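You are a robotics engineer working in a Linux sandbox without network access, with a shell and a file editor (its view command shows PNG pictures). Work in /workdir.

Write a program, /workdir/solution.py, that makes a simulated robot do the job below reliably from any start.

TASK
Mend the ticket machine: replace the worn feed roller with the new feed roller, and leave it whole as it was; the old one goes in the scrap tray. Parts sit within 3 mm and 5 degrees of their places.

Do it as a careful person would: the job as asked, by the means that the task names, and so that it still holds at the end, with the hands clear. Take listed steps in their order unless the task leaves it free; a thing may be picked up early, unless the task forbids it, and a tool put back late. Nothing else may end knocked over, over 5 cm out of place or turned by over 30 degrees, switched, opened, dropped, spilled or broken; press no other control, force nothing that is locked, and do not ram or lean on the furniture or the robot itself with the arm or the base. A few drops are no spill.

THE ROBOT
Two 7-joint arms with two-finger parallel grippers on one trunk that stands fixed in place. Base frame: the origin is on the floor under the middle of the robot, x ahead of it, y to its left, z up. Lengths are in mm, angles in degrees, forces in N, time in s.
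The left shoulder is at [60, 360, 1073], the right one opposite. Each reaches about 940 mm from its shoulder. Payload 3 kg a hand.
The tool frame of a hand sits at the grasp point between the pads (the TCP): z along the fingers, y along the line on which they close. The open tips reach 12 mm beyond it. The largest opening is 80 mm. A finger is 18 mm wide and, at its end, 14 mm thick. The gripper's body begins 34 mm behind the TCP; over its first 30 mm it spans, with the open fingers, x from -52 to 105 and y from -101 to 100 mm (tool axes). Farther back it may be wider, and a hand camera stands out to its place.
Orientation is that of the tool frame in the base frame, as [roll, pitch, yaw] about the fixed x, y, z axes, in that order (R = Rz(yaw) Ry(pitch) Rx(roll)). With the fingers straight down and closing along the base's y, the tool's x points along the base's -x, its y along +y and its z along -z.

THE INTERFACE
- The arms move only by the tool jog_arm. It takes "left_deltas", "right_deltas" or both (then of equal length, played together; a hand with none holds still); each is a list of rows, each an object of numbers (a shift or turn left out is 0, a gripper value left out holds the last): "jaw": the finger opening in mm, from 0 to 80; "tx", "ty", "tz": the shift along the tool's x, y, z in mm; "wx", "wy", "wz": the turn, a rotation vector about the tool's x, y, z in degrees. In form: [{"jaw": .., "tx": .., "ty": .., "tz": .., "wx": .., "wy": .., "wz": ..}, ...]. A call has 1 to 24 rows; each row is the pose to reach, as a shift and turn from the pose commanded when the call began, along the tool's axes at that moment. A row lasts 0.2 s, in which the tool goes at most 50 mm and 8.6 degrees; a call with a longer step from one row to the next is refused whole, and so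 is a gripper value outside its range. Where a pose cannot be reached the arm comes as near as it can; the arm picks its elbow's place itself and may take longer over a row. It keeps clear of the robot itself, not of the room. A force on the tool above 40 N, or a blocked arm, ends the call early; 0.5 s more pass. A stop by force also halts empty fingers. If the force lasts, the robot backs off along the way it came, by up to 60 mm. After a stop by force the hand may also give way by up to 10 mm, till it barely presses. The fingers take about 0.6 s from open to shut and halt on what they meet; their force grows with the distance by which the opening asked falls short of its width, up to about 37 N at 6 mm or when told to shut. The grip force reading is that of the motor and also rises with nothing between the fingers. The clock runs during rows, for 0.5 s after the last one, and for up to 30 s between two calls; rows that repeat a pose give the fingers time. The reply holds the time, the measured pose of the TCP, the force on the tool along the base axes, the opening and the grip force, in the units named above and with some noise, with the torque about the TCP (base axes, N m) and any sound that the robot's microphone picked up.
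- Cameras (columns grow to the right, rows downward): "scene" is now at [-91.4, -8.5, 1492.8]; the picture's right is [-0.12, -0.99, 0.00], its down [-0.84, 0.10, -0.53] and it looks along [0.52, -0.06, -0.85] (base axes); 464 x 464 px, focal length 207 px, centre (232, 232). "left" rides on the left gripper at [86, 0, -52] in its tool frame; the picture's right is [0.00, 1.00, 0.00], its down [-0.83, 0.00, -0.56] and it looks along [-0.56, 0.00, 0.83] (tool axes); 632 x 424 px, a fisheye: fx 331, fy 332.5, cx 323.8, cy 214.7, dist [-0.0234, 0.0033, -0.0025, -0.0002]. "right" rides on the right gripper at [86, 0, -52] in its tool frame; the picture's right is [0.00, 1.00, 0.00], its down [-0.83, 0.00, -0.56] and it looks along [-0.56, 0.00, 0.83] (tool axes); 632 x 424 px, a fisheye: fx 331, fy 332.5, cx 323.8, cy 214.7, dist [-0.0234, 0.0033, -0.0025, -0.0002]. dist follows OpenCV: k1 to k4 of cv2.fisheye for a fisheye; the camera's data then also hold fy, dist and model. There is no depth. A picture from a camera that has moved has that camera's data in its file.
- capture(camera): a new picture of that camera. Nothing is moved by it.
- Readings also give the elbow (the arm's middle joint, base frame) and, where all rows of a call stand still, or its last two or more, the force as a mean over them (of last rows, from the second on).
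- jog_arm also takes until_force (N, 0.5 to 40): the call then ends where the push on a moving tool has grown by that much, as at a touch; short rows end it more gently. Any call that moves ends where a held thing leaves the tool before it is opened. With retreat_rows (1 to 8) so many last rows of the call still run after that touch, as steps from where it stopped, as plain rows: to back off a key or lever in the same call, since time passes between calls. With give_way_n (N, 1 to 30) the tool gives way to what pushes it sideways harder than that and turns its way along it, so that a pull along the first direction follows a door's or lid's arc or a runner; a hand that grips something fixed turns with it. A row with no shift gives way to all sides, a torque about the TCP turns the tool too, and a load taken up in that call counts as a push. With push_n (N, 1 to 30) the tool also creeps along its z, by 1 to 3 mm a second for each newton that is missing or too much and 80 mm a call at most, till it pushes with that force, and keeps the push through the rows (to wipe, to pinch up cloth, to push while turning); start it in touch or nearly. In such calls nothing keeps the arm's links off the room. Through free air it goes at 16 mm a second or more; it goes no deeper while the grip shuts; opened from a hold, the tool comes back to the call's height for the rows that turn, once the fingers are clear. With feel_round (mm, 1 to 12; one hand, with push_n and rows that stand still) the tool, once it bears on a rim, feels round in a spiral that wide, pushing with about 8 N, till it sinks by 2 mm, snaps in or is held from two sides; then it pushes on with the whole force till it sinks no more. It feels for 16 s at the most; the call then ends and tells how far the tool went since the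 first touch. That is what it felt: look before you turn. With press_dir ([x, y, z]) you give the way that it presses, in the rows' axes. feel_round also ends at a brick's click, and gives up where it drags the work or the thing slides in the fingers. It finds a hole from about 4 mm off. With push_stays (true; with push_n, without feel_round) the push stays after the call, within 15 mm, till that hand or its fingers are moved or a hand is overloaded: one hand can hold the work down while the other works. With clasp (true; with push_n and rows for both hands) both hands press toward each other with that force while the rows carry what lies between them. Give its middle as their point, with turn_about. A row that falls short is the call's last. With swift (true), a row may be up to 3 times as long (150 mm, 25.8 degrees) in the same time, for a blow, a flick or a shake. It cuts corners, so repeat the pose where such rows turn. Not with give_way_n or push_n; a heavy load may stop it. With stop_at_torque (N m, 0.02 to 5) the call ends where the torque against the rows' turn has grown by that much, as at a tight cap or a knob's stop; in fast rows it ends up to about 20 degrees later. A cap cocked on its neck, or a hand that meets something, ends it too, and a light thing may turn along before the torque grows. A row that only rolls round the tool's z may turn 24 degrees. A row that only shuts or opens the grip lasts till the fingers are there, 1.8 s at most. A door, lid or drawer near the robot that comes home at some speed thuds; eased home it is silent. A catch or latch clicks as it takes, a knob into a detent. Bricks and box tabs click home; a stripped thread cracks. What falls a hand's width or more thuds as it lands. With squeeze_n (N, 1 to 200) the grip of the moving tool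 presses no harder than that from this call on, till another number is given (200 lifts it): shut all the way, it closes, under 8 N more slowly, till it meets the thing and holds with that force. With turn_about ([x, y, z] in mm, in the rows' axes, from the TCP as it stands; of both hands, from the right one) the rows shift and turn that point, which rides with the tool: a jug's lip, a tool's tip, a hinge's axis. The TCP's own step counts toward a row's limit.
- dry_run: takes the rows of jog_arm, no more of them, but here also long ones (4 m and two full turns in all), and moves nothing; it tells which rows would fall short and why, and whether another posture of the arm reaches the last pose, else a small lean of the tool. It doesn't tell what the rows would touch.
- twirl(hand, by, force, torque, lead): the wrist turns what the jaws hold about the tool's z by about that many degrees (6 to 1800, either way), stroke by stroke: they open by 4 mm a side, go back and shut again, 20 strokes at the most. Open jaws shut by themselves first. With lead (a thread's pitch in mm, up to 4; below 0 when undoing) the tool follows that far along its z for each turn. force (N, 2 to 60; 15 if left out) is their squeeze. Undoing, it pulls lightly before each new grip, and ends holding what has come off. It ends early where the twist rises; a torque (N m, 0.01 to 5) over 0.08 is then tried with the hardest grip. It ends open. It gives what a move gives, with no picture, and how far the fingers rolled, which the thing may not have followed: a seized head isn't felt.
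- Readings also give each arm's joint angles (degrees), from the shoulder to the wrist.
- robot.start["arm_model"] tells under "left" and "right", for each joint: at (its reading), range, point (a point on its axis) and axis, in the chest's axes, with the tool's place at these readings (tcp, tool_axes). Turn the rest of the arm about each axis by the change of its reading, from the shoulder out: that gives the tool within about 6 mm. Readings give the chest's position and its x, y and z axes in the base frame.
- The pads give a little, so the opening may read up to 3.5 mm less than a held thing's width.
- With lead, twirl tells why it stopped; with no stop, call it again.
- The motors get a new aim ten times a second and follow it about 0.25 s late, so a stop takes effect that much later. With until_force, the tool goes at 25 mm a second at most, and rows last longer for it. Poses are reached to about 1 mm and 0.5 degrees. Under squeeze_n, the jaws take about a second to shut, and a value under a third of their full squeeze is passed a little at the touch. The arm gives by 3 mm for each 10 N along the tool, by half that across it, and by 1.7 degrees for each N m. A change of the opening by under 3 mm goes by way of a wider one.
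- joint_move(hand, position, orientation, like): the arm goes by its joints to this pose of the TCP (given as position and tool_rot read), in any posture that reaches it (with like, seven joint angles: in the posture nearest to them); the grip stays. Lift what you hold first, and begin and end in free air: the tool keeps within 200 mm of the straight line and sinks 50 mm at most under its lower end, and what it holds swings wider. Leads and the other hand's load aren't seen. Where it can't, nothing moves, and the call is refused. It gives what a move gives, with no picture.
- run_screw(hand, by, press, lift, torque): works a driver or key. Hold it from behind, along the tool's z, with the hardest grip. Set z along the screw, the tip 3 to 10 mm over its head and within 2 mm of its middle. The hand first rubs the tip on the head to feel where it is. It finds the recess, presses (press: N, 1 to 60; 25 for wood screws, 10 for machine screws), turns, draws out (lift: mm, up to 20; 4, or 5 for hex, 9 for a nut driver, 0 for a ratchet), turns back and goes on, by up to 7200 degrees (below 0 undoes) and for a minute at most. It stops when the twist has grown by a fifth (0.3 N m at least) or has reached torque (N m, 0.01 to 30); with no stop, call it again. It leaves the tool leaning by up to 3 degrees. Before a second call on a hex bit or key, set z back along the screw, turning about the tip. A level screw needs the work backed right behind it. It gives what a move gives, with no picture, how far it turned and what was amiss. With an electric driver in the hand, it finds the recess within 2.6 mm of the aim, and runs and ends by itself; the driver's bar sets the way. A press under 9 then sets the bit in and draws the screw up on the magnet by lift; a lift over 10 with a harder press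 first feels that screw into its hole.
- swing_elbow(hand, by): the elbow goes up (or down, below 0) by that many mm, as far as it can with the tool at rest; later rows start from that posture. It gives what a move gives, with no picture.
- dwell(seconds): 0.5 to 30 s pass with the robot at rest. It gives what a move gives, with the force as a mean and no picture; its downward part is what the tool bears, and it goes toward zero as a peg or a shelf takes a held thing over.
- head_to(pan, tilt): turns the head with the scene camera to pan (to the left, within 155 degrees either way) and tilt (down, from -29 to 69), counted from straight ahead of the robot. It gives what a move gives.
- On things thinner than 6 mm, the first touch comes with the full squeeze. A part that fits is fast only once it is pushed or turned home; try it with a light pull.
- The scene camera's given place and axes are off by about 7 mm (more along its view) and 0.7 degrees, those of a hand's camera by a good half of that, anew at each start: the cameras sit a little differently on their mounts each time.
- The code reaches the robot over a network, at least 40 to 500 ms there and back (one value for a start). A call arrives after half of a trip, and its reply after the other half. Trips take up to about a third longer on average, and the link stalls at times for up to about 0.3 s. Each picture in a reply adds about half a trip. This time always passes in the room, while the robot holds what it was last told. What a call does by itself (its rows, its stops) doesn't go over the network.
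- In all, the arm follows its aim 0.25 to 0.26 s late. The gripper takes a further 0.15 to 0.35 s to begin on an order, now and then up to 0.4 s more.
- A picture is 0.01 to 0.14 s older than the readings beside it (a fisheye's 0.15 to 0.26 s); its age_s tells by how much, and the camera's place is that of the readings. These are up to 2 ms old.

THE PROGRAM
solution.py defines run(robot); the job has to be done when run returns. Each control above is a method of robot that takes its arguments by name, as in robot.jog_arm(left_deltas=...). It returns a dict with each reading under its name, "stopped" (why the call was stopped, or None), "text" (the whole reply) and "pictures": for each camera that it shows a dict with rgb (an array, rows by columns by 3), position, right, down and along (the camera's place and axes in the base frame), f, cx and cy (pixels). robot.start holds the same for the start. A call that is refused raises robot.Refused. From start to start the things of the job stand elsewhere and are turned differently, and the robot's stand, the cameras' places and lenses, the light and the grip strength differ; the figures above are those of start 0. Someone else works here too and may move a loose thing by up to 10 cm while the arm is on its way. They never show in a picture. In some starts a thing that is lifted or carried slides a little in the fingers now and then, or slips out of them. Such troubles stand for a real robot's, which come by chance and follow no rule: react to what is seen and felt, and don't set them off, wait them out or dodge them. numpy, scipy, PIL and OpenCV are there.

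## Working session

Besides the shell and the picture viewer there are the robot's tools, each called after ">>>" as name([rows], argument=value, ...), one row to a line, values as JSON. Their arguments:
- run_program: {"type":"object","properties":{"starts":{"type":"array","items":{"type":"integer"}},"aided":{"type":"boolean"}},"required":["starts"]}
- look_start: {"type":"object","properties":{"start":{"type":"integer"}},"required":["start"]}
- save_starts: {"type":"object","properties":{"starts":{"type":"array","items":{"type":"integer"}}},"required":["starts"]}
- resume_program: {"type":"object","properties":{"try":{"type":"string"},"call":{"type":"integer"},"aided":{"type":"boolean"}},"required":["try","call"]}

Start 0 reads:
time: 0.0
left_position: [334.6, 28.5, 1140.3]
left_tool_rot: [-180.0, 0.0, -180.0]
left_force: [0.0, 0.2, -0.1]
left_torque: [0.0, 0.0, -0.02]
left_finger_gap: 80.2
left_grip_force: 0.0
left_joint angles: [43.1, -23.1, 6.4, 132.2, 2.6, 70.8, 48.0]
left_elbow: [19.0, 388.1, 1396.1]
right_position: [563.7, -406.3, 1051.7]
right_tool_rot: [180.0, 0.0, 180.0]
right_force: [0.0, 0.7, 0.6]
right_torque: [0.01, 0.01, 0.0]
right_finger_gap: 80.1
right_grip_force: 0.1
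right_joint angles: [-6.5, -5.9, 1.2, 128.4, 0.1, 57.5, -5.3]
right_elbow: [109.0, -362.6, 1394.9]
chest position: [0.1, 0.0, 1073.1]
chest axes: [[1.0, -0.0002, 0.0], [0.0002, 1.0, 0.0], [0.0, 0.0, 1.0]]
head pan, tilt: [-6.7, 58.1]
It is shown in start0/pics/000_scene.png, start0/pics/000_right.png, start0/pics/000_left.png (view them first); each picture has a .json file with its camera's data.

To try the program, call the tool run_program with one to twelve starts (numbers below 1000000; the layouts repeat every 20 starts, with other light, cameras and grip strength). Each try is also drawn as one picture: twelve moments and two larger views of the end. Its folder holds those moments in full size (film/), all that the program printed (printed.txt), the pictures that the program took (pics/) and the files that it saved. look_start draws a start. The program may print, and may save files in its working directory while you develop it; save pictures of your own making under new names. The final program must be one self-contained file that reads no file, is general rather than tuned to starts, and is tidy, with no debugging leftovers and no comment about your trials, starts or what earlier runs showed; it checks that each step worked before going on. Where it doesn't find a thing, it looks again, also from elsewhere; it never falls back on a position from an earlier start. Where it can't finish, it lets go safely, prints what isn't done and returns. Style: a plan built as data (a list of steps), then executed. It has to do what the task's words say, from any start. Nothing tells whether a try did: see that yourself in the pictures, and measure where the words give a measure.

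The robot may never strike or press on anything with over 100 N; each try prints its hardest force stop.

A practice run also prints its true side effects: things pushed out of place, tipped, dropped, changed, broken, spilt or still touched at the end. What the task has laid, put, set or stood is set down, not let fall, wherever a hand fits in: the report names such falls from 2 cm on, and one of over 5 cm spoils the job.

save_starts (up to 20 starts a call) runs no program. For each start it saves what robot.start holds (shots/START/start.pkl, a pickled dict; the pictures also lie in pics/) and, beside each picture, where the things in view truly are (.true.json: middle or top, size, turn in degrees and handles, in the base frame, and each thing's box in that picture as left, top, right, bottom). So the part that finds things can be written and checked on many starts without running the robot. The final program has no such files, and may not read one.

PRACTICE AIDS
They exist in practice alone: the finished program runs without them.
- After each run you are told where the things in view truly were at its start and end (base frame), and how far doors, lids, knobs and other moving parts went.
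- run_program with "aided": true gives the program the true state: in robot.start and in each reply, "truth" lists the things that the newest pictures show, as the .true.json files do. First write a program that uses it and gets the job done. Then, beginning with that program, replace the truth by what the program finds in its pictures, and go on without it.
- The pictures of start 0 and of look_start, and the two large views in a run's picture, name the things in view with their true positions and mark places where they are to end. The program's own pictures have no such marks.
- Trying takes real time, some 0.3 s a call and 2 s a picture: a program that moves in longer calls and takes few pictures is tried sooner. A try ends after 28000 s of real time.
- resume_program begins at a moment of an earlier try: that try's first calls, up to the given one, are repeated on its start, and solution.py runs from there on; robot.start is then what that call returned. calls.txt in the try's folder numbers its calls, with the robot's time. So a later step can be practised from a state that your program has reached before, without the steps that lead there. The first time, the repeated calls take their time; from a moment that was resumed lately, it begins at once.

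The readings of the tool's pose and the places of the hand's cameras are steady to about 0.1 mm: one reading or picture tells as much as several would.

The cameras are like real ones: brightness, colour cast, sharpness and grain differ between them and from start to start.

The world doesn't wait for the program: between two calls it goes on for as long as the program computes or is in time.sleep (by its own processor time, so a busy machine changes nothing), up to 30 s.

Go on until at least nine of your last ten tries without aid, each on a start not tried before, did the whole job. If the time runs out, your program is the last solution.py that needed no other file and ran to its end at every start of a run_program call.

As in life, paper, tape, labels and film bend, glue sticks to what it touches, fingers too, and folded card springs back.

```bash
cd /workdir; ls -laR . | head -50; cat start0/pics/*.json; nproc; python3 -c "import cv2, numpy, scipy; print(cv2.__version__, numpy.__version__, scipy.__version__)"
```

```text
.:
total 16
drwxr-xr-x  4 agent agent 4096 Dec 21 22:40 .
drwxr-xr-x 22 root  root  4096 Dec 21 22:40 ..
drwxr-xr-x  2 agent agent 4096 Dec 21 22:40 pics
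drwxr-xr-x  3 agent agent 4096 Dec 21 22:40 start0

./pics:
total 8
drwxr-xr-x 2 agent agent 4096 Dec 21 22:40 .
drwxr-xr-x 4 agent agent 4096 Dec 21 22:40 ..

./start0:
total 12
drwxr-xr-x 3 agent agent 4096 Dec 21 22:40 .
drwxr-xr-x 4 agent agent 4096 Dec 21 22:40 ..
drwxr-xr-x 2 agent agent 4096 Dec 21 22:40 pics

./start0/pics:
total 944
drwxr-xr-x 2 agent agent   4096 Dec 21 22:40 .
drwxr-xr-x 3 agent agent   4096 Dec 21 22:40 ..
-rw-r--r-- 1 agent agent    272 Jan  1  1970 000_left.json
-rw-r--r-- 1 agent agent 327005 Jan  1  1970 000_left.png
-rw-r--r-- 1 agent agent    274 Jan  1  1970 000_right.json
-rw-r--r-- 1 agent agent 336679 Jan  1  1970 000_right.png
-rw-r--r-- 1 agent agent    195 Jan  1  1970 000_scene.json
-rw-r--r-- 1 agent agent 277367 Jan  1  1970 000_scene.png
{"position": [247.7, 28.6, 1192.9], "right": [0.0014, 1.0, -0.0004], "down": [0.8277, -0.0009, 0.5613], "along": [0.5613, -0.0011, -0.8277], "f": 331.0, "cx": 323.8, "cy": 214.7, "fy": 332.5, "dist": [-0.0234, 0.0033, -0.0025, -0.0002], "model": "fisheye", "age_s": 0.252}{"position": [475.9, -406.9, 1103.8], "right": [0.0013, 1.0, -0.0004], "down": [0.8274, -0.0009, 0.5615], "along": [0.5615, -0.0011, -0.8274], "f": 331.0, "cx": 323.8, "cy": 214.7, "fy": 332.5, "dist": [-0.0234, 0.0033, -0.0025, -0.0002], "model": "fisheye", "age_s": 0.175}{"position": [-91.4, -8.5, 1492.8], "right": [-0.1165, -0.9932, 0.0], "down": [-0.8432, 0.0989, -0.5284], "along": [0.5248, -0.0616, -0.849], "f": 207.1, "cx": 232.0, "cy": 232.0, "age_s": 0.042}2
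4.12.0 2.3.5 1.16.1
```

View /workdir/start0/pics/000_scene.png

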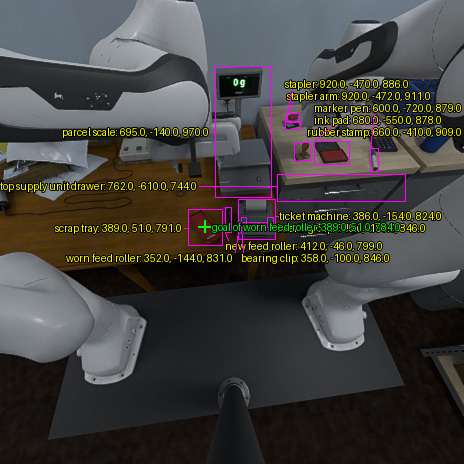

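View /workdir/start0/pics/000_right.png

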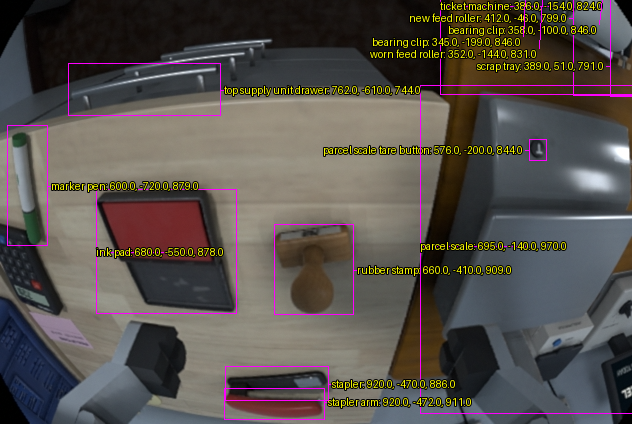

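View /workdir/start0/pics/000_left.png

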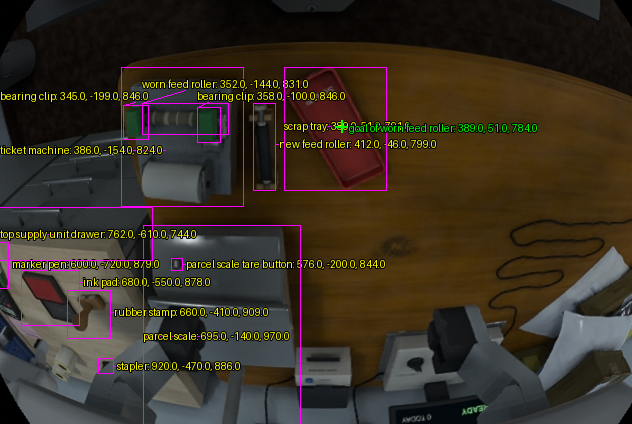

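>>> save_starts(starts=[0,1,2,3,4,5,6,7,8,9,10,11,12,13,14,15,16,17,18,19])

```text
shots/0: start.pkl, pics/000_scene.true.json, pics/000_right.true.json, pics/000_left.true.json
shots/1: start.pkl, pics/000_scene.true.json, pics/000_right.true.json, pics/000_left.true.json
shots/2: start.pkl, pics/000_scene.true.json, pics/000_right.true.json, pics/000_left.true.json
shots/3: start.pkl, pics/000_scene.true.json, pics/000_right.true.json, pics/000_left.true.json
shots/4: start.pkl, pics/000_scene.true.json, pics/000_right.true.json, pics/000_left.true.json
shots/5: start.pkl, pics/000_scene.true.json, pics/000_right.true.json, pics/000_left.true.json
shots/6: start.pkl, pics/000_scene.true.json, pics/000_right.true.json, pics/000_left.true.json
shots/7: start.pkl, pics/000_scene.true.json, pics/000_right.true.json, pics/000_left.true.json
shots/8: start.pkl, pics/000_scene.true.json, pics/000_right.true.json, pics/000_left.true.json
shots/9: start.pkl, pics/000_scene.true.json, pics/000_right.true.json, pics/000_left.true.json
shots/10: start.pkl, pics/000_scene.true.json, pics/000_right.true.json, pics/000_left.true.json
shots/11: start.pkl, pics/000_scene.true.json, pics/000_right.true.json, pics/000_left.true.json
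shots/12: start.pkl, pics/000_scene.true.json, pics/000_right.true.json, pics/000_left.true.json
shots/13: start.pkl, pics/000_scene.true.json, pics/000_right.true.json, pics/000_left.true.json
shots/14: start.pkl, pics/000_scene.true.json, pics/000_right.true.json, pics/000_left.true.json
shots/15: start.pkl, pics/000_scene.true.json, pics/000_right.true.json, pics/000_left.true.json
shots/16: start.pkl, pics/000_scene.true.json, pics/000_right.true.json, pics/000_left.true.json
shots/17: start.pkl, pics/000_scene.true.json, pics/000_right.true.json, pics/000_left.true.json
shots/18: start.pkl, pics/000_scene.true.json, pics/000_right.true.json, pics/000_left.true.json
shots/19: start.pkl, pics/000_scene.true.json, pics/000_right.true.json, pics/000_left.true.json
```

```bash
cd /workdir; ls shots/0 shots/0/pics; cat shots/0/pics/000_scene.true.json; echo; cat shots/0/pics/000_left.true.json; python3 -c "
import pickle
s=pickle.load(open('shots/0/start.pkl','rb'))
for k,v in s.items():
    if k=='pictures':
        for c,p in v.items(): print(c,{a:(b.shape if hasattr(b,'shape') and b.ndim>1 else b) for a,b in p.items()})
    else: print(k,':',v)
"
```

```text
shots/0:
pics
start.pkl

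shots/0/pics:
000_left.json
000_left.png
000_left.true.json
000_right.json
000_right.png
000_right.true.json
000_scene.json
000_scene.png
000_scene.true.json
{"time_s": 0.0, "things": [{"name": "ticket machine", "centre": [386.0, -154.0, 824.0], "size": [140.0, 150.0, 89.0], "yaw": -97.0, "tilt": 0, "foot_top_z": [780.0, 869.0], "box": [238, 199, 275, 239]}, {"name": "new feed roller", "centre": [412.0, -46.0, 799.0], "size": [17.0, 17.0, 120.0], "yaw": -90.0, "tilt": 90, "foot_top_z": [788.0, 809.0], "box": [225, 207, 231, 232]}, {"name": "bearing clip", "centre": [358.0, -100.0, 846.0], "size": [17.0, 33.0, 20.0], "yaw": -97.0, "tilt": 0, "foot_top_z": [836.0, 856.0], "box": [241, 217, 246, 227]}, {"name": "bearing clip", "centre": [345.0, -199.0, 846.0], "size": [17.0, 33.0, 20.0], "yaw": -97.0, "tilt": 0, "foot_top_z": [836.0, 856.0], "box": [267, 217, 273, 227]}, {"name": "worn feed roller", "centre": [352.0, -144.0, 831.0], "size": [17.0, 17.0, 120.0], "yaw": -7.0, "tilt": 90, "foot_top_z": [821.0, 841.0], "box": [239, 222, 267, 226]}, {"name": "kiosk scrap", "top": [389.0, 51.0, 784.0], "size": [60.0, 154.0], "yaw": -62.0}, {"name": "rubber stamp", "centre": [660.0, -410.0, 909.0], "size": [62.0, 32.0, 78.0], "yaw": -80.0, "tilt": 0, "foot_top_z": [870.0, 948.0], "handles": [[660.0, -410.0, 931.0]], "box": [294, 142, 310, 161]}, {"name": "ink pad", "centre": [680.0, -550.0, 878.0], "size": [110.0, 144.0, 16.0], "yaw": -90.0, "tilt": 0, "foot_top_z": [870.0, 886.0], "box": [314, 141, 349, 164]}, {"name": "parcel scale tare button", "centre": [576.0, -200.0, 844.0], "handles": [[576.0, -200.0, 846.0]], "moves": "slides", "axis": [0.51, 0.0, -0.86], "now": -0.0, "shut_open": [0.0, 2.0]}, {"name": "parcel scale", "centre": [695.0, -140.0, 970.0], "size": [240.0, 310.0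, 380.0], "yaw": -90.0, "tilt": 0, "foot_top_z": [780.0, 1160.0], "box": [215, 66, 271, 197]}, {"name": "scrap tray", "centre": [389.0, 51.0, 791.0], "size": [66.0, 160.0, 22.0], "yaw": -62.0, "tilt": 0, "foot_top_z": [780.0, 802.0], "box": [188, 209, 222, 245]}, {"name": "marker pen", "centre": [600.0, -720.0, 879.0], "size": [135.0, 20.0, 18.0], "yaw": -20.0, "tilt": 0, "foot_top_z": [870.0, 888.0], "box": [370, 148, 378, 171]}, {"name": "stapler arm", "centre": [920.0, -472.0, 911.0], "handles": [[910.0, -432.0, 926.0]], "moves": "turns", "axis": [-0.97, -0.26, 0.0], "pivot": [935.0, -527.0, 894.0], "now": -0.0, "shut_open": [0.0, 9.0], "box": [287, 113, 299, 122]}, {"name": "stapler", "centre": [920.0, -470.0, 886.0], "size": [150.0, 38.0, 32.0], "yaw": -75.0, "tilt": 0, "foot_top_z": [870.0, 902.0], "box": [285, 121, 300, 129]}, {"name": "top supply unit drawer", "centre": [762.0, -610.0, 744.0], "handles": [[530.0, -610.0, 761.0]], "moves": "slides", "axis": [-1.0, 0.0, 0.0], "now": 0.0, "shut_open": [0.0, 445.0], "box": [277, 174, 405, 201]}]}
{"time_s": 0.0, "things": [{"name": "ticket machine", "centre": [386.0, -154.0, 824.0], "size": [140.0, 150.0, 89.0], "yaw": -97.0, "tilt": 0, "foot_top_z": [780.0, 869.0], "box": [121, 67, 243, 206]}, {"name": "new feed roller", "centre": [412.0, -46.0, 799.0], "size": [17.0, 17.0, 120.0], "yaw": -90.0, "tilt": 90, "foot_top_z": [788.0, 809.0], "box": [253, 103, 275, 190]}, {"name": "bearing clip", "centre": [358.0, -100.0, 846.0], "size": [17.0, 33.0, 20.0], "yaw": -97.0, "tilt": 0, "foot_top_z": [836.0, 856.0], "box": [197, 107, 220, 142]}, {"name": "bearing clip", "centre": [345.0, -199.0, 846.0], "size": [17.0, 33.0, 20.0], "yaw": -97.0, "tilt": 0, "foot_top_z": [836.0, 856.0], "box": [123, 105, 148, 139]}, {"name": "worn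 feed roller", "centre": [352.0, -144.0, 831.0], "size": [17.0, 17.0, 120.0], "yaw": -7.0, "tilt": 90, "foot_top_z": [821.0, 841.0], "box": [142, 103, 228, 134]}, {"name": "kiosk scrap", "top": [389.0, 51.0, 784.0], "size": [60.0, 154.0], "yaw": -62.0}, {"name": "rubber stamp", "centre": [660.0, -410.0, 909.0], "size": [62.0, 32.0, 78.0], "yaw": -80.0, "tilt": 0, "foot_top_z": [870.0, 948.0], "handles": [[660.0, -410.0, 931.0]], "box": [67, 290, 110, 338]}, {"name": "ink pad", "centre": [680.0, -550.0, 878.0], "size": [110.0, 144.0, 16.0], "yaw": -90.0, "tilt": 0, "foot_top_z": [870.0, 886.0], "box": [21, 270, 79, 325]}, {"name": "parcel scale tare button", "centre": [576.0, -200.0, 844.0], "handles": [[576.0, -200.0, 846.0]], "moves": "slides", "axis": [0.51, 0.0, -0.86], "now": -0.0, "shut_open": [0.0, 2.0], "box": [171, 258, 182, 270]}, {"name": "parcel scale", "centre": [695.0, -140.0, 970.0], "size": [240.0, 310.0, 380.0], "yaw": -90.0, "tilt": 0, "foot_top_z": [780.0, 1160.0], "box": [143, 225, 300, 445]}, {"name": "scrap tray", "centre": [389.0, 51.0, 791.0], "size": [66.0, 160.0, 22.0], "yaw": -62.0, "tilt": 0, "foot_top_z": [780.0, 802.0], "box": [284, 67, 386, 190]}, {"name": "marker pen", "centre": [600.0, -720.0, 879.0], "size": [135.0, 20.0, 18.0], "yaw": -20.0, "tilt": 0, "foot_top_z": [870.0, 888.0], "box": [-14, 242, 8, 288]}, {"name": "stapler arm", "centre": [920.0, -472.0, 911.0], "handles": [[910.0, -432.0, 926.0]], "moves": "turns", "axis": [-0.97, -0.26, 0.0], "pivot": [935.0, -527.0, 894.0], "now": -0.0, "shut_open": [0.0, 9.0]}, {"name": "stapler", "centre": [920.0, -470.0, 886.0], "size": [150.0, 38.0, 32.0], "yaw": -75.0, "tilt": 0, "foot_top_z": [870.0, 902.0], "box": [98, 358, 113, 373]}, {"name": "top supply unit drawer", "centre": [762.0, -610.0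, 744.0], "handles": [[530.0, -610.0, 761.0]], "moves": "slides", "axis": [-1.0, 0.0, 0.0], "now": 0.0, "shut_open": [0.0, 445.0], "box": [-21, 207, 152, 260]}]}stopped : None
text : time: 0.0
left_position: [334.6, 28.5, 1140.3]
left_tool_rot: [-180.0, 0.0, -180.0]
left_force: [0.0, 0.2, -0.1]
left_torque: [0.0, 0.0, -0.02]
left_finger_gap: 80.2
left_grip_force: 0.0
left_joint angles: [43.1, -23.1, 6.4, 132.2, 2.6, 70.8, 48.0]
left_elbow: [19.0, 388.1, 1396.1]
right_position: [563.7, -406.3, 1051.7]
right_tool_rot: [180.0, 0.0, 180.0]
right_force: [0.0, 0.7, 0.6]
right_torque: [0.01, 0.01, 0.0]
right_finger_gap: 80.1
right_grip_force: 0.1
right_joint angles: [-6.5, -5.9, 1.2, 128.4, 0.1, 57.5, -5.3]
right_elbow: [109.0, -362.6, 1394.9]
chest position: [0.1, 0.0, 1073.1]
chest axes: [[1.0, -0.0002, 0.0], [0.0002, 1.0, 0.0], [0.0, 0.0, 1.0]]
head pan, tilt: [-6.7, 58.1]
time : 0.0
left_position : [334.6, 28.5, 1140.3]
left_tool_rot : [-180.0, 0.0, -180.0]
left_force : [0.0, 0.2, -0.1]
left_torque : [0.0, 0.0, -0.02]
left_finger_gap : 80.2
left_grip_force : 0.0
left_joint angles : [43.1, -23.1, 6.4, 132.2, 2.6, 70.8, 48.0]
left_elbow : [19.0, 388.1, 1396.1]
right_position : [563.7, -406.3, 1051.7]
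right_tool_rot : [180.0, 0.0, 180.0]
right_force : [0.0, 0.7, 0.6]
right_torque : [0.01, 0.01, 0.0]
right_finger_gap : 80.1
right_grip_force : 0.1
right_joint angles : [-6.5, -5.9, 1.2, 128.4, 0.1, 57.5, -5.3]
right_elbow : [109.0, -362.6, 1394.9]
chest position : [0.1, 0.0, 1073.1]
chest axes : [[1.0, -0.0002, 0.0], [0.0002, 1.0, 0.0], [0.0, 0.0, 1.0]]
head pan, tilt : [-6.7, 58.1]
scene {'position': array([ -91.4,   -8.5, 1492.8]), 'right': array([-0.1165, -0.9932,  0.    ]), 'down': array([-0.8432,  0.0989, -0.5284]), 'along': array([ 0.5248, -0.0616, -0.849 ]), 'f': 207.1, 'cx': 232.0, 'cy': 232.0, 'age_s': 0.042, 'rgb': (464, 464, 3)}
right {'position': array([ 475.9, -406.9, 1103.8]), 'right': array([ 1.3e-03,  1.0e+00, -4.0e-04]), 'down': array([ 0.8274, -0.0009,  0.5615]), 'along': array([ 0.5615, -0.0011, -0.8274]), 'f': 331.0, 'cx': 323.8, 'cy': 214.7, 'fy': 332.5, 'dist': array([-0.0234,  0.0033, -0.0025, -0.0002]), 'model': 'fisheye', 'age_s': 0.175, 'rgb': (424, 632, 3)}
left {'position': array([ 247.7,   28.6, 1192.9]), 'right': array([ 1.4e-03,  1.0e+00, -4.0e-04]), 'down': array([ 0.8277, -0.0009,  0.5613]), 'along': array([ 0.5613, -0.0011, -0.8277]), 'f': 331.0, 'cx': 323.8, 'cy': 214.7, 'fy': 332.5, 'dist': array([-0.0234,  0.0033, -0.0025, -0.0002]), 'model': 'fisheye', 'age_s': 0.252, 'rgb': (424, 632, 3)}
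arm_model : {'left': {'at': [43.07, -23.12, 6.37, 132.23, 2.64, 70.79, 48.05], 'range': [[-164.0, 164.0], [-99.0, 99.0], [-164.0, 164.0], [6.0, 174.0], [-164.0, 164.0], [-33.0, 179.0], [-209.0, 119.0]], 'point': [[60.0, 360.0, 0.0], [60.0, 360.0, 0.0], [-30.6, 444.7, 290.6], [18.2, 386.5, 322.8], [275.9, 94.1, 274.2], [275.9, 94.1, 274.2], [334.7, 28.7, 167.2]], 'axis': [[0.0, 0.0, -1.0], [0.6828, 0.7306, 0.0], [0.2868, -0.2681, -0.9197], [0.7532, 0.6564, 0.0435], [-0.6311, 0.7023, 0.3293], [0.7438, 0.6684, 0.0001], [0.0001, -0.0002, 1.0]], 'slides': [False, False, False, False, False, False, False], 'tcp': [334.7, 28.7, 67.2], 'tool_axes': [[-1.0, 0.0002, 0.0001], [0.0002, 1.0, 0.0002], [-0.0001, 0.0002, -1.0]]}, 'right': {'at': [-6.47, -5.88, 1.2, 128.4, 0.14, 57.48, -5.34], 'range': [[-164.0, 164.0], [-99.0, 99.0], [-164.0, 164.0], [6.0, 174.0], [-164.0, 164.0], [-33.0, 179.0], [-209.0, 119.0]], 'point': [[60.0, -360.0, 0.0], [60.0, -360.0, 0.0], [27.8, -356.4, 314.3], [109.5, -363.9, 322.8], [476.1, -398.0, 185.9], [476.1, -398.0, 185.9], [563.7, -406.2, 78.9]], 'axis': [[0.0, 0.0, 1.0], [0.1127, 0.9936, 0.0], [-0.1018, 0.0115, 0.9947], [0.0919, 0.9958, -0.0021], [0.8395, -0.0787, -0.5376], [0.0933, 0.9956, 0.0], [0.0, 0.0, -1.0]], 'slides': [False, False, False, False, False, False, False], 'tcp': [563.7, -406.2, -21.1], 'tool_axes': [[-1.0, 0.0003, 0.0], [0.0003, 1.0, 0.0], [0.0, 0.0, -1.0]]}}
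```

```bash
cd /workdir; cat > tab.py <<'E'
import json,pickle,glob,sys
for i in range(20):
    s=pickle.load(open(f'shots/{i}/start.pkl','rb'))
    T={}
    for c in ['scene','left','right']:
        for t in json.load(open(f'shots/{i}/pics/000_{c}.true.json'))['things']:
            T[(t['name'],tuple(t.get('centre',t.get('top'))))]=t
    print(i,'L',s['left_position'],s['left_tool_rot'],'R',s['right_position'],s['right_tool_rot'],s['head pan, tilt'],s['chest position'], s['pictures']['scene']['position'])
    for k,t in T.items():
        if any(w in k[0] for w in ['roller','clip','machine','scrap tray']) or k[0]=='parcel scale':
            print('    ',k,t.get('size'),t.get('yaw'),t.get('tilt'),t.get('foot_top_z'))
    print('    other:',sorted(set(k[0] for k in T if not any(w in k[0] for w in ['roller','clip','machine','scrap']))))
E
python3 tab.py
```

```text
0 L [334.6, 28.5, 1140.3] [-180.0, 0.0, -180.0] R [563.7, -406.3, 1051.7] [180.0, 0.0, 180.0] [-6.7, 58.1] [0.1, 0.0, 1073.1] [ -91.4   -8.5 1492.8]
     ('ticket machine', (386.0, -154.0, 824.0)) [140.0, 150.0, 89.0] -97.0 0 [780.0, 869.0]
     ('new feed roller', (412.0, -46.0, 799.0)) [17.0, 17.0, 120.0] -90.0 90 [788.0, 809.0]
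     ('bearing clip', (358.0, -100.0, 846.0)) [17.0, 33.0, 20.0] -97.0 0 [836.0, 856.0]
     ('bearing clip', (345.0, -199.0, 846.0)) [17.0, 33.0, 20.0] -97.0 0 [836.0, 856.0]
     ('worn feed roller', (352.0, -144.0, 831.0)) [17.0, 17.0, 120.0] -7.0 90 [821.0, 841.0]
     ('parcel scale', (695.0, -140.0, 970.0)) [240.0, 310.0, 380.0] -90.0 0 [780.0, 1160.0]
     ('scrap tray', (389.0, 51.0, 791.0)) [66.0, 160.0, 22.0] -62.0 0 [780.0, 802.0]
    other: ['ink pad', 'marker pen', 'parcel scale', 'parcel scale tare button', 'rubber stamp', 'stapler', 'stapler arm', 'top supply unit drawer']
1 L [538.5, 267.9, 1057.2] [-180.0, 0.0, -180.0] R [468.2, -238.1, 1049.1] [180.0, 0.0, -180.0] [7.5, 49.4] [0.1, -0.1, 1073.0] [ -81.9   10.9 1504.8]
     ('ticket machine', (545.0, -51.0, 824.0)) [140.0, 150.0, 89.0] -95.0 0 [780.0, 869.0]
     ('new feed roller', (562.0, 54.0, 799.0)) [17.0, 17.0, 120.0] -90.0 90 [788.0, 809.0]
     ('bearing clip', (514.0, 1.0, 846.0)) [17.0, 33.0, 20.0] -95.0 0 [836.0, 856.0]
     ('bearing clip', (505.0, -97.0, 846.0)) [17.0, 33.0, 20.0] -95.0 0 [836.0, 856.0]
     ('worn feed roller', (510.0, -43.0, 831.0)) [17.0, 17.0, 120.0] -167.0 90 [822.0, 839.0]
     ('scrap tray', (606.0, 166.0, 791.0)) [66.0, 160.0, 22.0] -90.0 0 [780.0, 802.0]
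    other: ['ink pad', 'parcel scale tare button', 'rubber stamp']
2 L [587.1, 156.9, 1078.7] [180.0, 0.0, 180.0] R [564.5, -385.0, 1045.3] [180.0, 0.0, 180.0] [-11.2, 49.2] [0.0, 0.0, 1072.9] [ -82.5  -16.1 1504.9]
     ('ticket machine', (462.0, -110.0, 824.0)) [140.0, 150.0, 89.0] -87.0 0 [780.0, 869.0]
     ('new feed roller', (462.0, 4.0, 799.0)) [17.0, 17.0, 120.0] -90.0 90 [788.0, 809.0]
     ('bearing clip', (424.0, -62.0, 846.0)) [17.0, 33.0, 20.0] -87.0 0 [836.0, 856.0]
     ('bearing clip', (430.0, -161.0, 846.0)) [17.0, 33.0, 20.0] -87.0 0 [836.0, 856.0]
     ('worn feed roller', (426.0, -107.0, 831.0)) [17.0, 17.0, 120.0] 3.0 90 [821.0, 841.0]
     ('scrap tray', (482.0, 106.0, 791.0)) [66.0, 160.0, 22.0] -97.0 0 [780.0, 802.0]
     ('parcel scale', (745.0, -90.0, 970.0)) [240.0, 310.0, 380.0] -90.0 0 [780.0, 1160.0]
    other: ['ink pad', 'marker pen', 'parcel scale', 'parcel scale tare button', 'rubber stamp', 'stapler', 'stapler arm', 'top supply unit drawer']
3 L [609.6, 220.3, 1092.0] [-180.0, 0.0, 180.0] R [569.6, -297.7, 1120.4] [180.0, 0.0, 180.0] [-4.8, 52.6] [-0.0, 0.1, 1073.0] [ -84.9   -6.7 1500.1]
     ('ticket machine', (377.0, -65.0, 824.0)) [140.0, 150.0, 89.0] -86.0 0 [780.0, 869.0]
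     ('new feed roller', (362.0, 54.0, 799.0)) [17.0, 17.0, 120.0] -90.0 90 [788.0, 809.0]
     ('bearing clip', (339.0, -18.0, 846.0)) [17.0, 33.0, 20.0] -86.0 0 [836.0, 856.0]
     ('bearing clip', (346.0, -117.0, 846.0)) [17.0, 33.0, 20.0] -86.0 0 [836.0, 856.0]
     ('worn feed roller', (341.0, -63.0, 831.0)) [17.0, 17.0, 120.0] 4.0 90 [821.0, 841.0]
     ('parcel scale', (645.0, -40.0, 970.0)) [240.0, 310.0, 380.0] -90.0 0 [780.0, 1160.0]
     ('scrap tray', (346.0, 162.0, 791.0)) [66.0, 160.0, 22.0] -101.0 0 [780.0, 802.0]
    other: ['ink pad', 'marker pen', 'parcel scale', 'parcel scale tare button', 'rubber stamp', 'stapler', 'stapler arm']
4 L [406.2, 60.3, 1081.5] [180.0, 0.0, 180.0] R [503.9, -383.4, 1044.3] [180.0, 0.0, 180.0] [-0.8, 58.5] [-0.0, 0.3, 1073.0] [-9.1400e+01 -1.1000e+00  1.4923e+03]
     ('ticket machine', (464.0, -152.0, 824.0)) [140.0, 150.0, 89.0] -92.0 0 [780.0, 869.0]
     ('new feed roller', (462.0, -46.0, 799.0)) [17.0, 17.0, 120.0] -90.0 90 [788.0, 809.0]
     ('bearing clip', (431.0, -101.0, 846.0)) [17.0, 33.0, 20.0] -92.0 0 [836.0, 856.0]
     ('bearing clip', (427.0, -200.0, 846.0)) [17.0, 33.0, 20.0] -92.0 0 [836.0, 856.0]
     ('worn feed roller', (428.0, -145.0, 831.0)) [17.0, 17.0, 120.0] -2.0 90 [821.0, 841.0]
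     ('scrap tray', (467.0, 45.0, 791.0)) [66.0, 160.0, 22.0] -71.0 0 [780.0, 802.0]
     ('parcel scale', (745.0, -140.0, 970.0)) [240.0, 310.0, 380.0] -90.0 0 [780.0, 1160.0]
    other: ['ink pad', 'marker pen', 'parcel scale', 'parcel scale tare button', 'rubber stamp']
5 L [642.5, 233.0, 1078.9] [180.0, 0.0, 180.0] R [511.7, -307.4, 1041.3] [-180.0, 0.0, -180.0] [-15.0, 47.4] [0.2, -0.0, 1073.1] [ -82.1  -22.  1507.7]
     ('ticket machine', (542.0, -120.0, 824.0)) [140.0, 150.0, 89.0] -99.0 0 [780.0, 869.0]
     ('new feed roller', (562.0, 4.0, 799.0)) [17.0, 17.0, 120.0] -90.0 90 [788.0, 809.0]
     ('bearing clip', (515.0, -66.0, 846.0)) [17.0, 33.0, 20.0] -99.0 0 [836.0, 856.0]
     ('bearing clip', (500.0, -164.0, 846.0)) [17.0, 33.0, 20.0] -99.0 0 [836.0, 856.0]
     ('worn feed roller', (508.0, -110.0, 831.0)) [17.0, 17.0, 120.0] -9.0 90 [821.0, 841.0]
     ('scrap tray', (586.0, 95.0, 791.0)) [66.0, 160.0, 22.0] 86.0 0 [780.0, 802.0]
     ('parcel scale', (845.0, -90.0, 970.0)) [240.0, 310.0, 380.0] -90.0 0 [780.0, 1160.0]
    other: ['ink pad', 'parcel scale', 'parcel scale tare button', 'rubber stamp']
6 L [626.8, 126.6, 1051.9] [-180.0, 0.0, 180.0] R [532.2, -332.9, 1072.9] [-180.0, 0.0, -180.0] [-19.4, 53.8] [-0.1, -0.1, 1073.2] [ -90.3  -26.  1498.6]
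     ('ticket machine', (475.0, -166.0, 824.0)) [140.0, 150.0, 89.0] -92.0 0 [780.0, 869.0]
     ('new feed roller', (462.0, -46.0, 799.0)) [17.0, 17.0, 120.0] -90.0 90 [788.0, 809.0]
     ('bearing clip', (442.0, -115.0, 846.0)) [17.0, 33.0, 20.0] -92.0 0 [836.0, 856.0]
     ('bearing clip', (438.0, -214.0, 846.0)) [17.0, 33.0, 20.0] -92.0 0 [836.0, 856.0]
     ('worn feed roller', (440.0, -159.0, 831.0)) [17.0, 17.0, 120.0] -2.0 90 [821.0, 841.0]
     ('scrap tray', (475.0, 47.0, 791.0)) [66.0, 160.0, 22.0] -78.0 0 [780.0, 802.0]
     ('parcel scale', (745.0, -140.0, 970.0)) [240.0, 310.0, 380.0] -90.0 0 [780.0, 1160.0]
    other: ['ink pad', 'marker pen', 'parcel scale', 'parcel scale tare button', 'rubber stamp']
7 L [625.3, 150.0, 1128.7] [-180.0, 0.0, -180.0] R [534.3, -386.8, 1129.7] [180.0, 0.0, -180.0] [-13.4, 52.1] [0.0, 0.0, 1072.8] [ -86.1  -18.5 1500.9]
     ('ticket machine', (470.0, -179.0, 824.0)) [140.0, 150.0, 89.0] -93.0 0 [780.0, 869.0]
     ('new feed roller', (462.0, -46.0, 799.0)) [17.0, 17.0, 120.0] -90.0 90 [788.0, 809.0]
     ('bearing clip', (437.0, -128.0, 846.0)) [17.0, 33.0, 20.0] -93.0 0 [836.0, 856.0]
     ('bearing clip', (432.0, -226.0, 846.0)) [17.0, 33.0, 20.0] -93.0 0 [836.0, 856.0]
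     ('worn feed roller', (434.0, -172.0, 831.0)) [17.0, 17.0, 120.0] -3.0 90 [821.0, 841.0]
     ('scrap tray', (528.0, 59.0, 791.0)) [66.0, 160.0, 22.0] -79.0 0 [780.0, 802.0]
     ('parcel scale', (745.0, -140.0, 970.0)) [240.0, 310.0, 380.0] -90.0 0 [780.0, 1160.0]
    other: ['ink pad', 'marker pen', 'parcel scale', 'parcel scale tare button', 'rubber stamp']
8 L [589.9, 285.4, 1124.9] [180.0, 0.0, -180.0] R [527.2, -244.0, 1129.7] [180.0, 0.0, 180.0] [7.0, 49.1] [0.0, 0.0, 1072.9] [ -81.4   10.2 1505.2]
     ('ticket machine', (542.0, -64.0, 824.0)) [140.0, 150.0, 89.0] -86.0 0 [780.0, 869.0]
     ('new feed roller', (562.0, 54.0, 799.0)) [17.0, 17.0, 120.0] -90.0 90 [788.0, 809.0]
     ('bearing clip', (504.0, -17.0, 846.0)) [17.0, 33.0, 20.0] -86.0 0 [836.0, 856.0]
     ('bearing clip', (510.0, -116.0, 846.0)) [17.0, 33.0, 20.0] -86.0 0 [836.0, 856.0]
     ('worn feed roller', (506.0, -61.0, 831.0)) [17.0, 17.0, 120.0] 4.0 90 [821.0, 841.0]
     ('scrap tray', (596.0, 182.0, 791.0)) [66.0, 160.0, 22.0] -70.0 0 [780.0, 802.0]
    other: ['ink pad', 'parcel scale tare button', 'rubber stamp']
9 L [428.1, 289.7, 1100.5] [-180.0, 0.0, 180.0] R [605.8, -154.3, 1091.2] [-180.0, 0.0, 180.0] [15.4, 48.6] [-0.1, -0.1, 1072.9] [ -83.4   22.3 1505.9]
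     ('ticket machine', (492.0, 35.0, 824.0)) [140.0, 150.0, 89.0] -95.0 0 [780.0, 869.0]
     ('new feed roller', (462.0, 154.0, 799.0)) [17.0, 17.0, 120.0] -90.0 90 [788.0, 809.0]
     ('bearing clip', (462.0, 87.0, 846.0)) [17.0, 33.0, 20.0] -95.0 0 [836.0, 856.0]
     ('bearing clip', (453.0, -11.0, 846.0)) [17.0, 33.0, 20.0] -95.0 0 [836.0, 856.0]
     ('worn feed roller', (457.0, 43.0, 831.0)) [17.0, 17.0, 120.0] -5.0 90 [821.0, 841.0]
     ('scrap tray', (462.0, 245.0, 791.0)) [66.0, 160.0, 22.0] -80.0 0 [780.0, 802.0]
     ('parcel scale', (745.0, 60.0, 970.0)) [240.0, 310.0, 380.0] -90.0 0 [780.0, 1160.0]
    other: ['ink pad', 'marker pen', 'parcel scale', 'parcel scale tare button', 'rubber stamp', 'stapler', 'stapler arm']
10 L [435.0, 312.0, 1104.9] [180.0, 0.0, 180.0] R [613.6, -189.9, 1109.6] [180.0, 0.0, -180.0] [13.3, 47.2] [-0.1, -0.1, 1073.1] [ -81.3   19.6 1508. ]
     ('ticket machine', (529.0, 38.0, 824.0)) [140.0, 150.0, 89.0] -92.0 0 [780.0, 869.0]
     ('new feed roller', (512.0, 154.0, 799.0)) [17.0, 17.0, 120.0] -90.0 90 [788.0, 809.0]
     ('bearing clip', (496.0, 89.0, 846.0)) [17.0, 33.0, 20.0] -92.0 0 [836.0, 856.0]
     ('bearing clip', (492.0, -10.0, 846.0)) [17.0, 33.0, 20.0] -92.0 0 [836.0, 856.0]
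     ('worn feed roller', (494.0, 45.0, 831.0)) [17.0, 17.0, 120.0] -164.0 90 [822.0, 839.0]
     ('scrap tray', (488.0, 235.0, 791.0)) [66.0, 160.0, 22.0] -100.0 0 [780.0, 802.0]
     ('parcel scale', (795.0, 60.0, 970.0)) [240.0, 310.0, 380.0] -90.0 0 [780.0, 1160.0]
    other: ['ink pad', 'marker pen', 'parcel scale', 'parcel scale tare button', 'rubber stamp']
11 L [591.0, 341.1, 1063.0] [180.0, 0.0, -180.0] R [548.0, -175.6, 1083.2] [180.0, 0.0, -180.0] [11.0, 54.1] [0.2, 0.0, 1072.9] [ -87.6   14.9 1498.1]
     ('ticket machine', (458.0, -8.0, 824.0)) [140.0, 150.0, 89.0] -98.0 0 [780.0, 869.0]
     ('new feed roller', (462.0, 104.0, 799.0)) [17.0, 17.0, 120.0] -90.0 90 [788.0, 809.0]
     ('bearing clip', (430.0, 45.0, 846.0)) [17.0, 33.0, 20.0] -98.0 0 [836.0, 856.0]
     ('bearing clip', (417.0, -53.0, 846.0)) [17.0, 33.0, 20.0] -98.0 0 [836.0, 856.0]
     ('worn feed roller', (424.0, 2.0, 831.0)) [17.0, 17.0, 120.0] -8.0 90 [821.0, 841.0]
     ('scrap tray', (456.0, 215.0, 791.0)) [66.0, 160.0, 22.0] -83.0 0 [780.0, 802.0]
     ('parcel scale', (745.0, 10.0, 970.0)) [240.0, 310.0, 380.0] -90.0 0 [780.0, 1160.0]
    other: ['ink pad', 'parcel scale', 'parcel scale tare button', 'rubber stamp']
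12 L [434.1, 274.9, 1053.6] [180.0, 0.0, -180.0] R [599.4, -96.8, 1117.2] [-180.0, 0.0, -180.0] [11.7, 55.0] [0.1, 0.0, 1073.1] [ -88.9   15.6 1496.9]
     ('ticket machine', (415.0, 49.0, 824.0)) [140.0, 150.0, 89.0] -92.0 0 [780.0, 869.0]
     ('new feed roller', (412.0, 154.0, 799.0)) [17.0, 17.0, 120.0] -90.0 90 [788.0, 809.0]
     ('bearing clip', (381.0, 100.0, 846.0)) [17.0, 33.0, 20.0] -92.0 0 [836.0, 856.0]
     ('bearing clip', (378.0, 1.0, 846.0)) [17.0, 33.0, 20.0] -92.0 0 [836.0, 856.0]
     ('worn feed roller', (380.0, 56.0, 831.0)) [17.0, 17.0, 120.0] -164.0 90 [822.0, 839.0]
     ('scrap tray', (445.0, 227.0, 791.0)) [66.0, 160.0, 22.0] -90.0 0 [780.0, 802.0]
     ('parcel scale', (695.0, 60.0, 970.0)) [240.0, 310.0, 380.0] -90.0 0 [780.0, 1160.0]
    other: ['ink pad', 'parcel scale', 'parcel scale tare button', 'rubber stamp', 'stapler', 'stapler arm']
13 L [552.1, 253.2, 1109.2] [180.0, 0.0, 180.0] R [638.3, -242.2, 1091.1] [-180.0, 0.0, 180.0] [11.9, 47.2] [-0.1, 0.1, 1072.9] [ -80.7   17.6 1508. ]
     ('ticket machine', (548.0, -10.0, 824.0)) [140.0, 150.0, 89.0] -89.0 0 [780.0, 869.0]
     ('new feed roller', (512.0, 104.0, 799.0)) [17.0, 17.0, 120.0] -90.0 90 [788.0, 809.0]
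     ('bearing clip', (512.0, 39.0, 846.0)) [17.0, 33.0, 20.0] -89.0 0 [836.0, 856.0]
     ('bearing clip', (515.0, -60.0, 846.0)) [17.0, 33.0, 20.0] -89.0 0 [836.0, 856.0]
     ('worn feed roller', (513.0, -6.0, 831.0)) [17.0, 17.0, 120.0] 1.0 90 [821.0, 841.0]
     ('scrap tray', (519.0, 220.0, 791.0)) [66.0, 160.0, 22.0] -83.0 0 [780.0, 802.0]
     ('parcel scale', (795.0, 10.0, 970.0)) [240.0, 310.0, 380.0] -90.0 0 [780.0, 1160.0]
    other: ['ink pad', 'marker pen', 'parcel scale', 'parcel scale tare button', 'rubber stamp', 'stapler arm']
14 L [496.5, 267.7, 1062.9] [-180.0, 0.0, 180.0] R [487.1, -184.7, 1073.9] [180.0, 0.0, 180.0] [17.5, 54.0] [0.0, 0.1, 1072.9] [ -89.7   23.5 1498.2]
     ('ticket machine', (535.0, -1.0, 824.0)) [140.0, 150.0, 89.0] -97.0 0 [780.0, 869.0]
     ('new feed roller', (562.0, 104.0, 799.0)) [17.0, 17.0, 120.0] -90.0 90 [788.0, 809.0]
     ('bearing clip', (506.0, 53.0, 846.0)) [17.0, 33.0, 20.0] -97.0 0 [836.0, 856.0]
     ('bearing clip', (495.0, -46.0, 846.0)) [17.0, 33.0, 20.0] -97.0 0 [836.0, 856.0]
     ('worn feed roller', (501.0, 9.0, 831.0)) [17.0, 17.0, 120.0] -7.0 90 [821.0, 841.0]
     ('scrap tray', (544.0, 194.0, 791.0)) [66.0, 160.0, 22.0] -87.0 0 [780.0, 802.0]
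    other: ['ink pad', 'parcel scale tare button', 'rubber stamp']
15 L [595.3, 169.5, 1133.3] [180.0, 0.0, 180.0] R [535.5, -288.7, 1134.7] [180.0, 0.0, -180.0] [-1.5, 50.3] [-0.2, 0.0, 1073.1] [ -82.1   -2.2 1503.4]
     ('ticket machine', (486.0, -114.0, 824.0)) [140.0, 150.0, 89.0] -95.0 0 [780.0, 869.0]
     ('new feed roller', (512.0, 4.0, 799.0)) [17.0, 17.0, 120.0] -90.0 90 [788.0, 809.0]
     ('bearing clip', (455.0, -62.0, 846.0)) [17.0, 33.0, 20.0] -95.0 0 [836.0, 856.0]
     ('bearing clip', (447.0, -161.0, 846.0)) [17.0, 33.0, 20.0] -95.0 0 [836.0, 856.0]
     ('worn feed roller', (451.0, -106.0, 831.0)) [17.0, 17.0, 120.0] -5.0 90 [821.0, 841.0]
     ('scrap tray', (544.0, 118.0, 791.0)) [66.0, 160.0, 22.0] -77.0 0 [780.0, 802.0]
     ('parcel scale', (795.0, -90.0, 970.0)) [240.0, 310.0, 380.0] -90.0 0 [780.0, 1160.0]
    other: ['ink pad', 'parcel scale', 'parcel scale tare button', 'rubber stamp']
16 L [534.1, 158.1, 1076.0] [180.0, 0.0, -180.0] R [546.7, -304.5, 1045.9] [180.0, 0.0, 180.0] [5.7, 50.4] [-0.0, -0.1, 1073.3] [ -82.5    8.1 1503.3]
     ('ticket machine', (492.0, -67.0, 824.0)) [140.0, 150.0, 89.0] -83.0 0 [780.0, 869.0]
     ('new feed roller', (512.0, 54.0, 799.0)) [17.0, 17.0, 120.0] -90.0 90 [788.0, 809.0]
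     ('bearing clip', (451.0, -23.0, 846.0)) [17.0, 33.0, 20.0] -83.0 0 [836.0, 856.0]
     ('bearing clip', (464.0, -121.0, 846.0)) [17.0, 33.0, 20.0] -83.0 0 [836.0, 856.0]
     ('worn feed roller', (456.0, -67.0, 831.0)) [17.0, 17.0, 120.0] 7.0 90 [821.0, 841.0]
     ('scrap tray', (548.0, 189.0, 791.0)) [66.0, 160.0, 22.0] 90.0 0 [780.0, 802.0]
     ('parcel scale', (795.0, -40.0, 970.0)) [240.0, 310.0, 380.0] -90.0 0 [780.0, 1160.0]
    other: ['ink pad', 'marker pen', 'parcel scale', 'parcel scale tare button', 'rubber stamp']
17 L [651.2, -2.4, 1054.7] [180.0, 0.0, 180.0] R [399.7, -391.7, 1048.7] [180.0, 0.0, -180.0] [-8.7, 56.2] [0.0, 0.2, 1073.0] [ -89.4  -11.4 1495.4]
     ('ticket machine', (339.0, -171.0, 824.0)) [140.0, 150.0, 89.0] -88.0 0 [780.0, 869.0]
     ('new feed roller', (362.0, -46.0, 799.0)) [17.0, 17.0, 120.0] -90.0 90 [788.0, 809.0]
     ('bearing clip', (302.0, -123.0, 846.0)) [17.0, 33.0, 20.0] -88.0 0 [836.0, 856.0]
     ('bearing clip', (306.0, -222.0, 846.0)) [17.0, 33.0, 20.0] -88.0 0 [836.0, 856.0]
     ('worn feed roller', (303.0, -167.0, 831.0)) [17.0, 17.0, 120.0] 2.0 90 [821.0, 841.0]
     ('parcel scale', (645.0, -140.0, 970.0)) [240.0, 310.0, 380.0] -90.0 0 [780.0, 1160.0]
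     ('scrap tray', (382.0, 50.0, 791.0)) [66.0, 160.0, 22.0] -77.0 0 [780.0, 802.0]
    other: ['ink pad', 'label printer plug', 'marker pen', 'parcel scale', 'parcel scale tare button', 'rubber stamp']
18 L [504.6, 373.6, 1052.4] [-180.0, 0.0, 180.0] R [512.6, -127.5, 1094.4] [-180.0, 0.0, -180.0] [7.0, 46.7] [0.3, -0.1, 1073.0] [ -79.1   10.3 1508.7]
     ('ticket machine', (507.0, 35.0, 824.0)) [140.0, 150.0, 89.0] -100.0 0 [780.0, 869.0]
     ('new feed roller', (512.0, 154.0, 799.0)) [17.0, 17.0, 120.0] -90.0 90 [788.0, 809.0]
     ('bearing clip', (481.0, 90.0, 846.0)) [17.0, 33.0, 20.0] -100.0 0 [836.0, 856.0]
     ('bearing clip', (464.0, -8.0, 846.0)) [17.0, 33.0, 20.0] -100.0 0 [836.0, 856.0]
     ('worn feed roller', (473.0, 46.0, 831.0)) [17.0, 17.0, 120.0] -10.0 90 [821.0, 841.0]
     ('scrap tray', (539.0, 235.0, 791.0)) [66.0, 160.0, 22.0] -95.0 0 [780.0, 802.0]
     ('parcel scale', (795.0, 60.0, 970.0)) [240.0, 310.0, 380.0] -90.0 0 [780.0, 1160.0]
    other: ['ink pad', 'parcel scale', 'parcel scale tare button', 'rubber stamp']
19 L [404.8, 67.9, 1103.3] [180.0, 0.0, -180.0] R [509.3, -329.6, 1145.0] [180.0, 0.0, 180.0] [-4.2, 44.7] [0.0, 0.0, 1073.0] [ -76.9   -6.4 1511.7]
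     ('ticket machine', (438.0, -117.0, 824.0)) [140.0, 150.0, 89.0] -102.0 0 [780.0, 869.0]
     ('new feed roller', (412.0, 4.0, 799.0)) [17.0, 17.0, 120.0] -90.0 90 [788.0, 809.0]
     ('bearing clip', (413.0, -61.0, 846.0)) [17.0, 33.0, 20.0] -102.0 0 [836.0, 856.0]
     ('bearing clip', (393.0, -158.0, 846.0)) [17.0, 33.0, 20.0] -102.0 0 [836.0, 856.0]
     ('worn feed roller', (404.0, -104.0, 831.0)) [17.0, 17.0, 120.0] -12.0 90 [821.0, 841.0]
     ('scrap tray', (424.0, 94.0, 791.0)) [66.0, 160.0, 22.0] -92.0 0 [780.0, 802.0]
     ('parcel scale', (695.0, -90.0, 970.0)) [240.0, 310.0, 380.0] -90.0 0 [780.0, 1160.0]
    other: ['ink pad', 'marker pen', 'parcel scale', 'parcel scale tare button', 'rubber stamp']
```

```bash
cd /workdir; python3 -c "
import pickle,cv2,numpy as np
ims=[pickle.load(open(f'shots/{i}/start.pkl','rb'))['pictures']['scene']['rgb'] for i in range(20)]
for k in range(2):
  rows=[np.hstack(ims[k*12+r*4:k*12+r*4+4]) for r in range(3 if k==0 else 2)]
  cv2.imwrite(f'm{k}.png',np.vstack(rows)[:,:,::-1])
"
```

```text
(no output)
```

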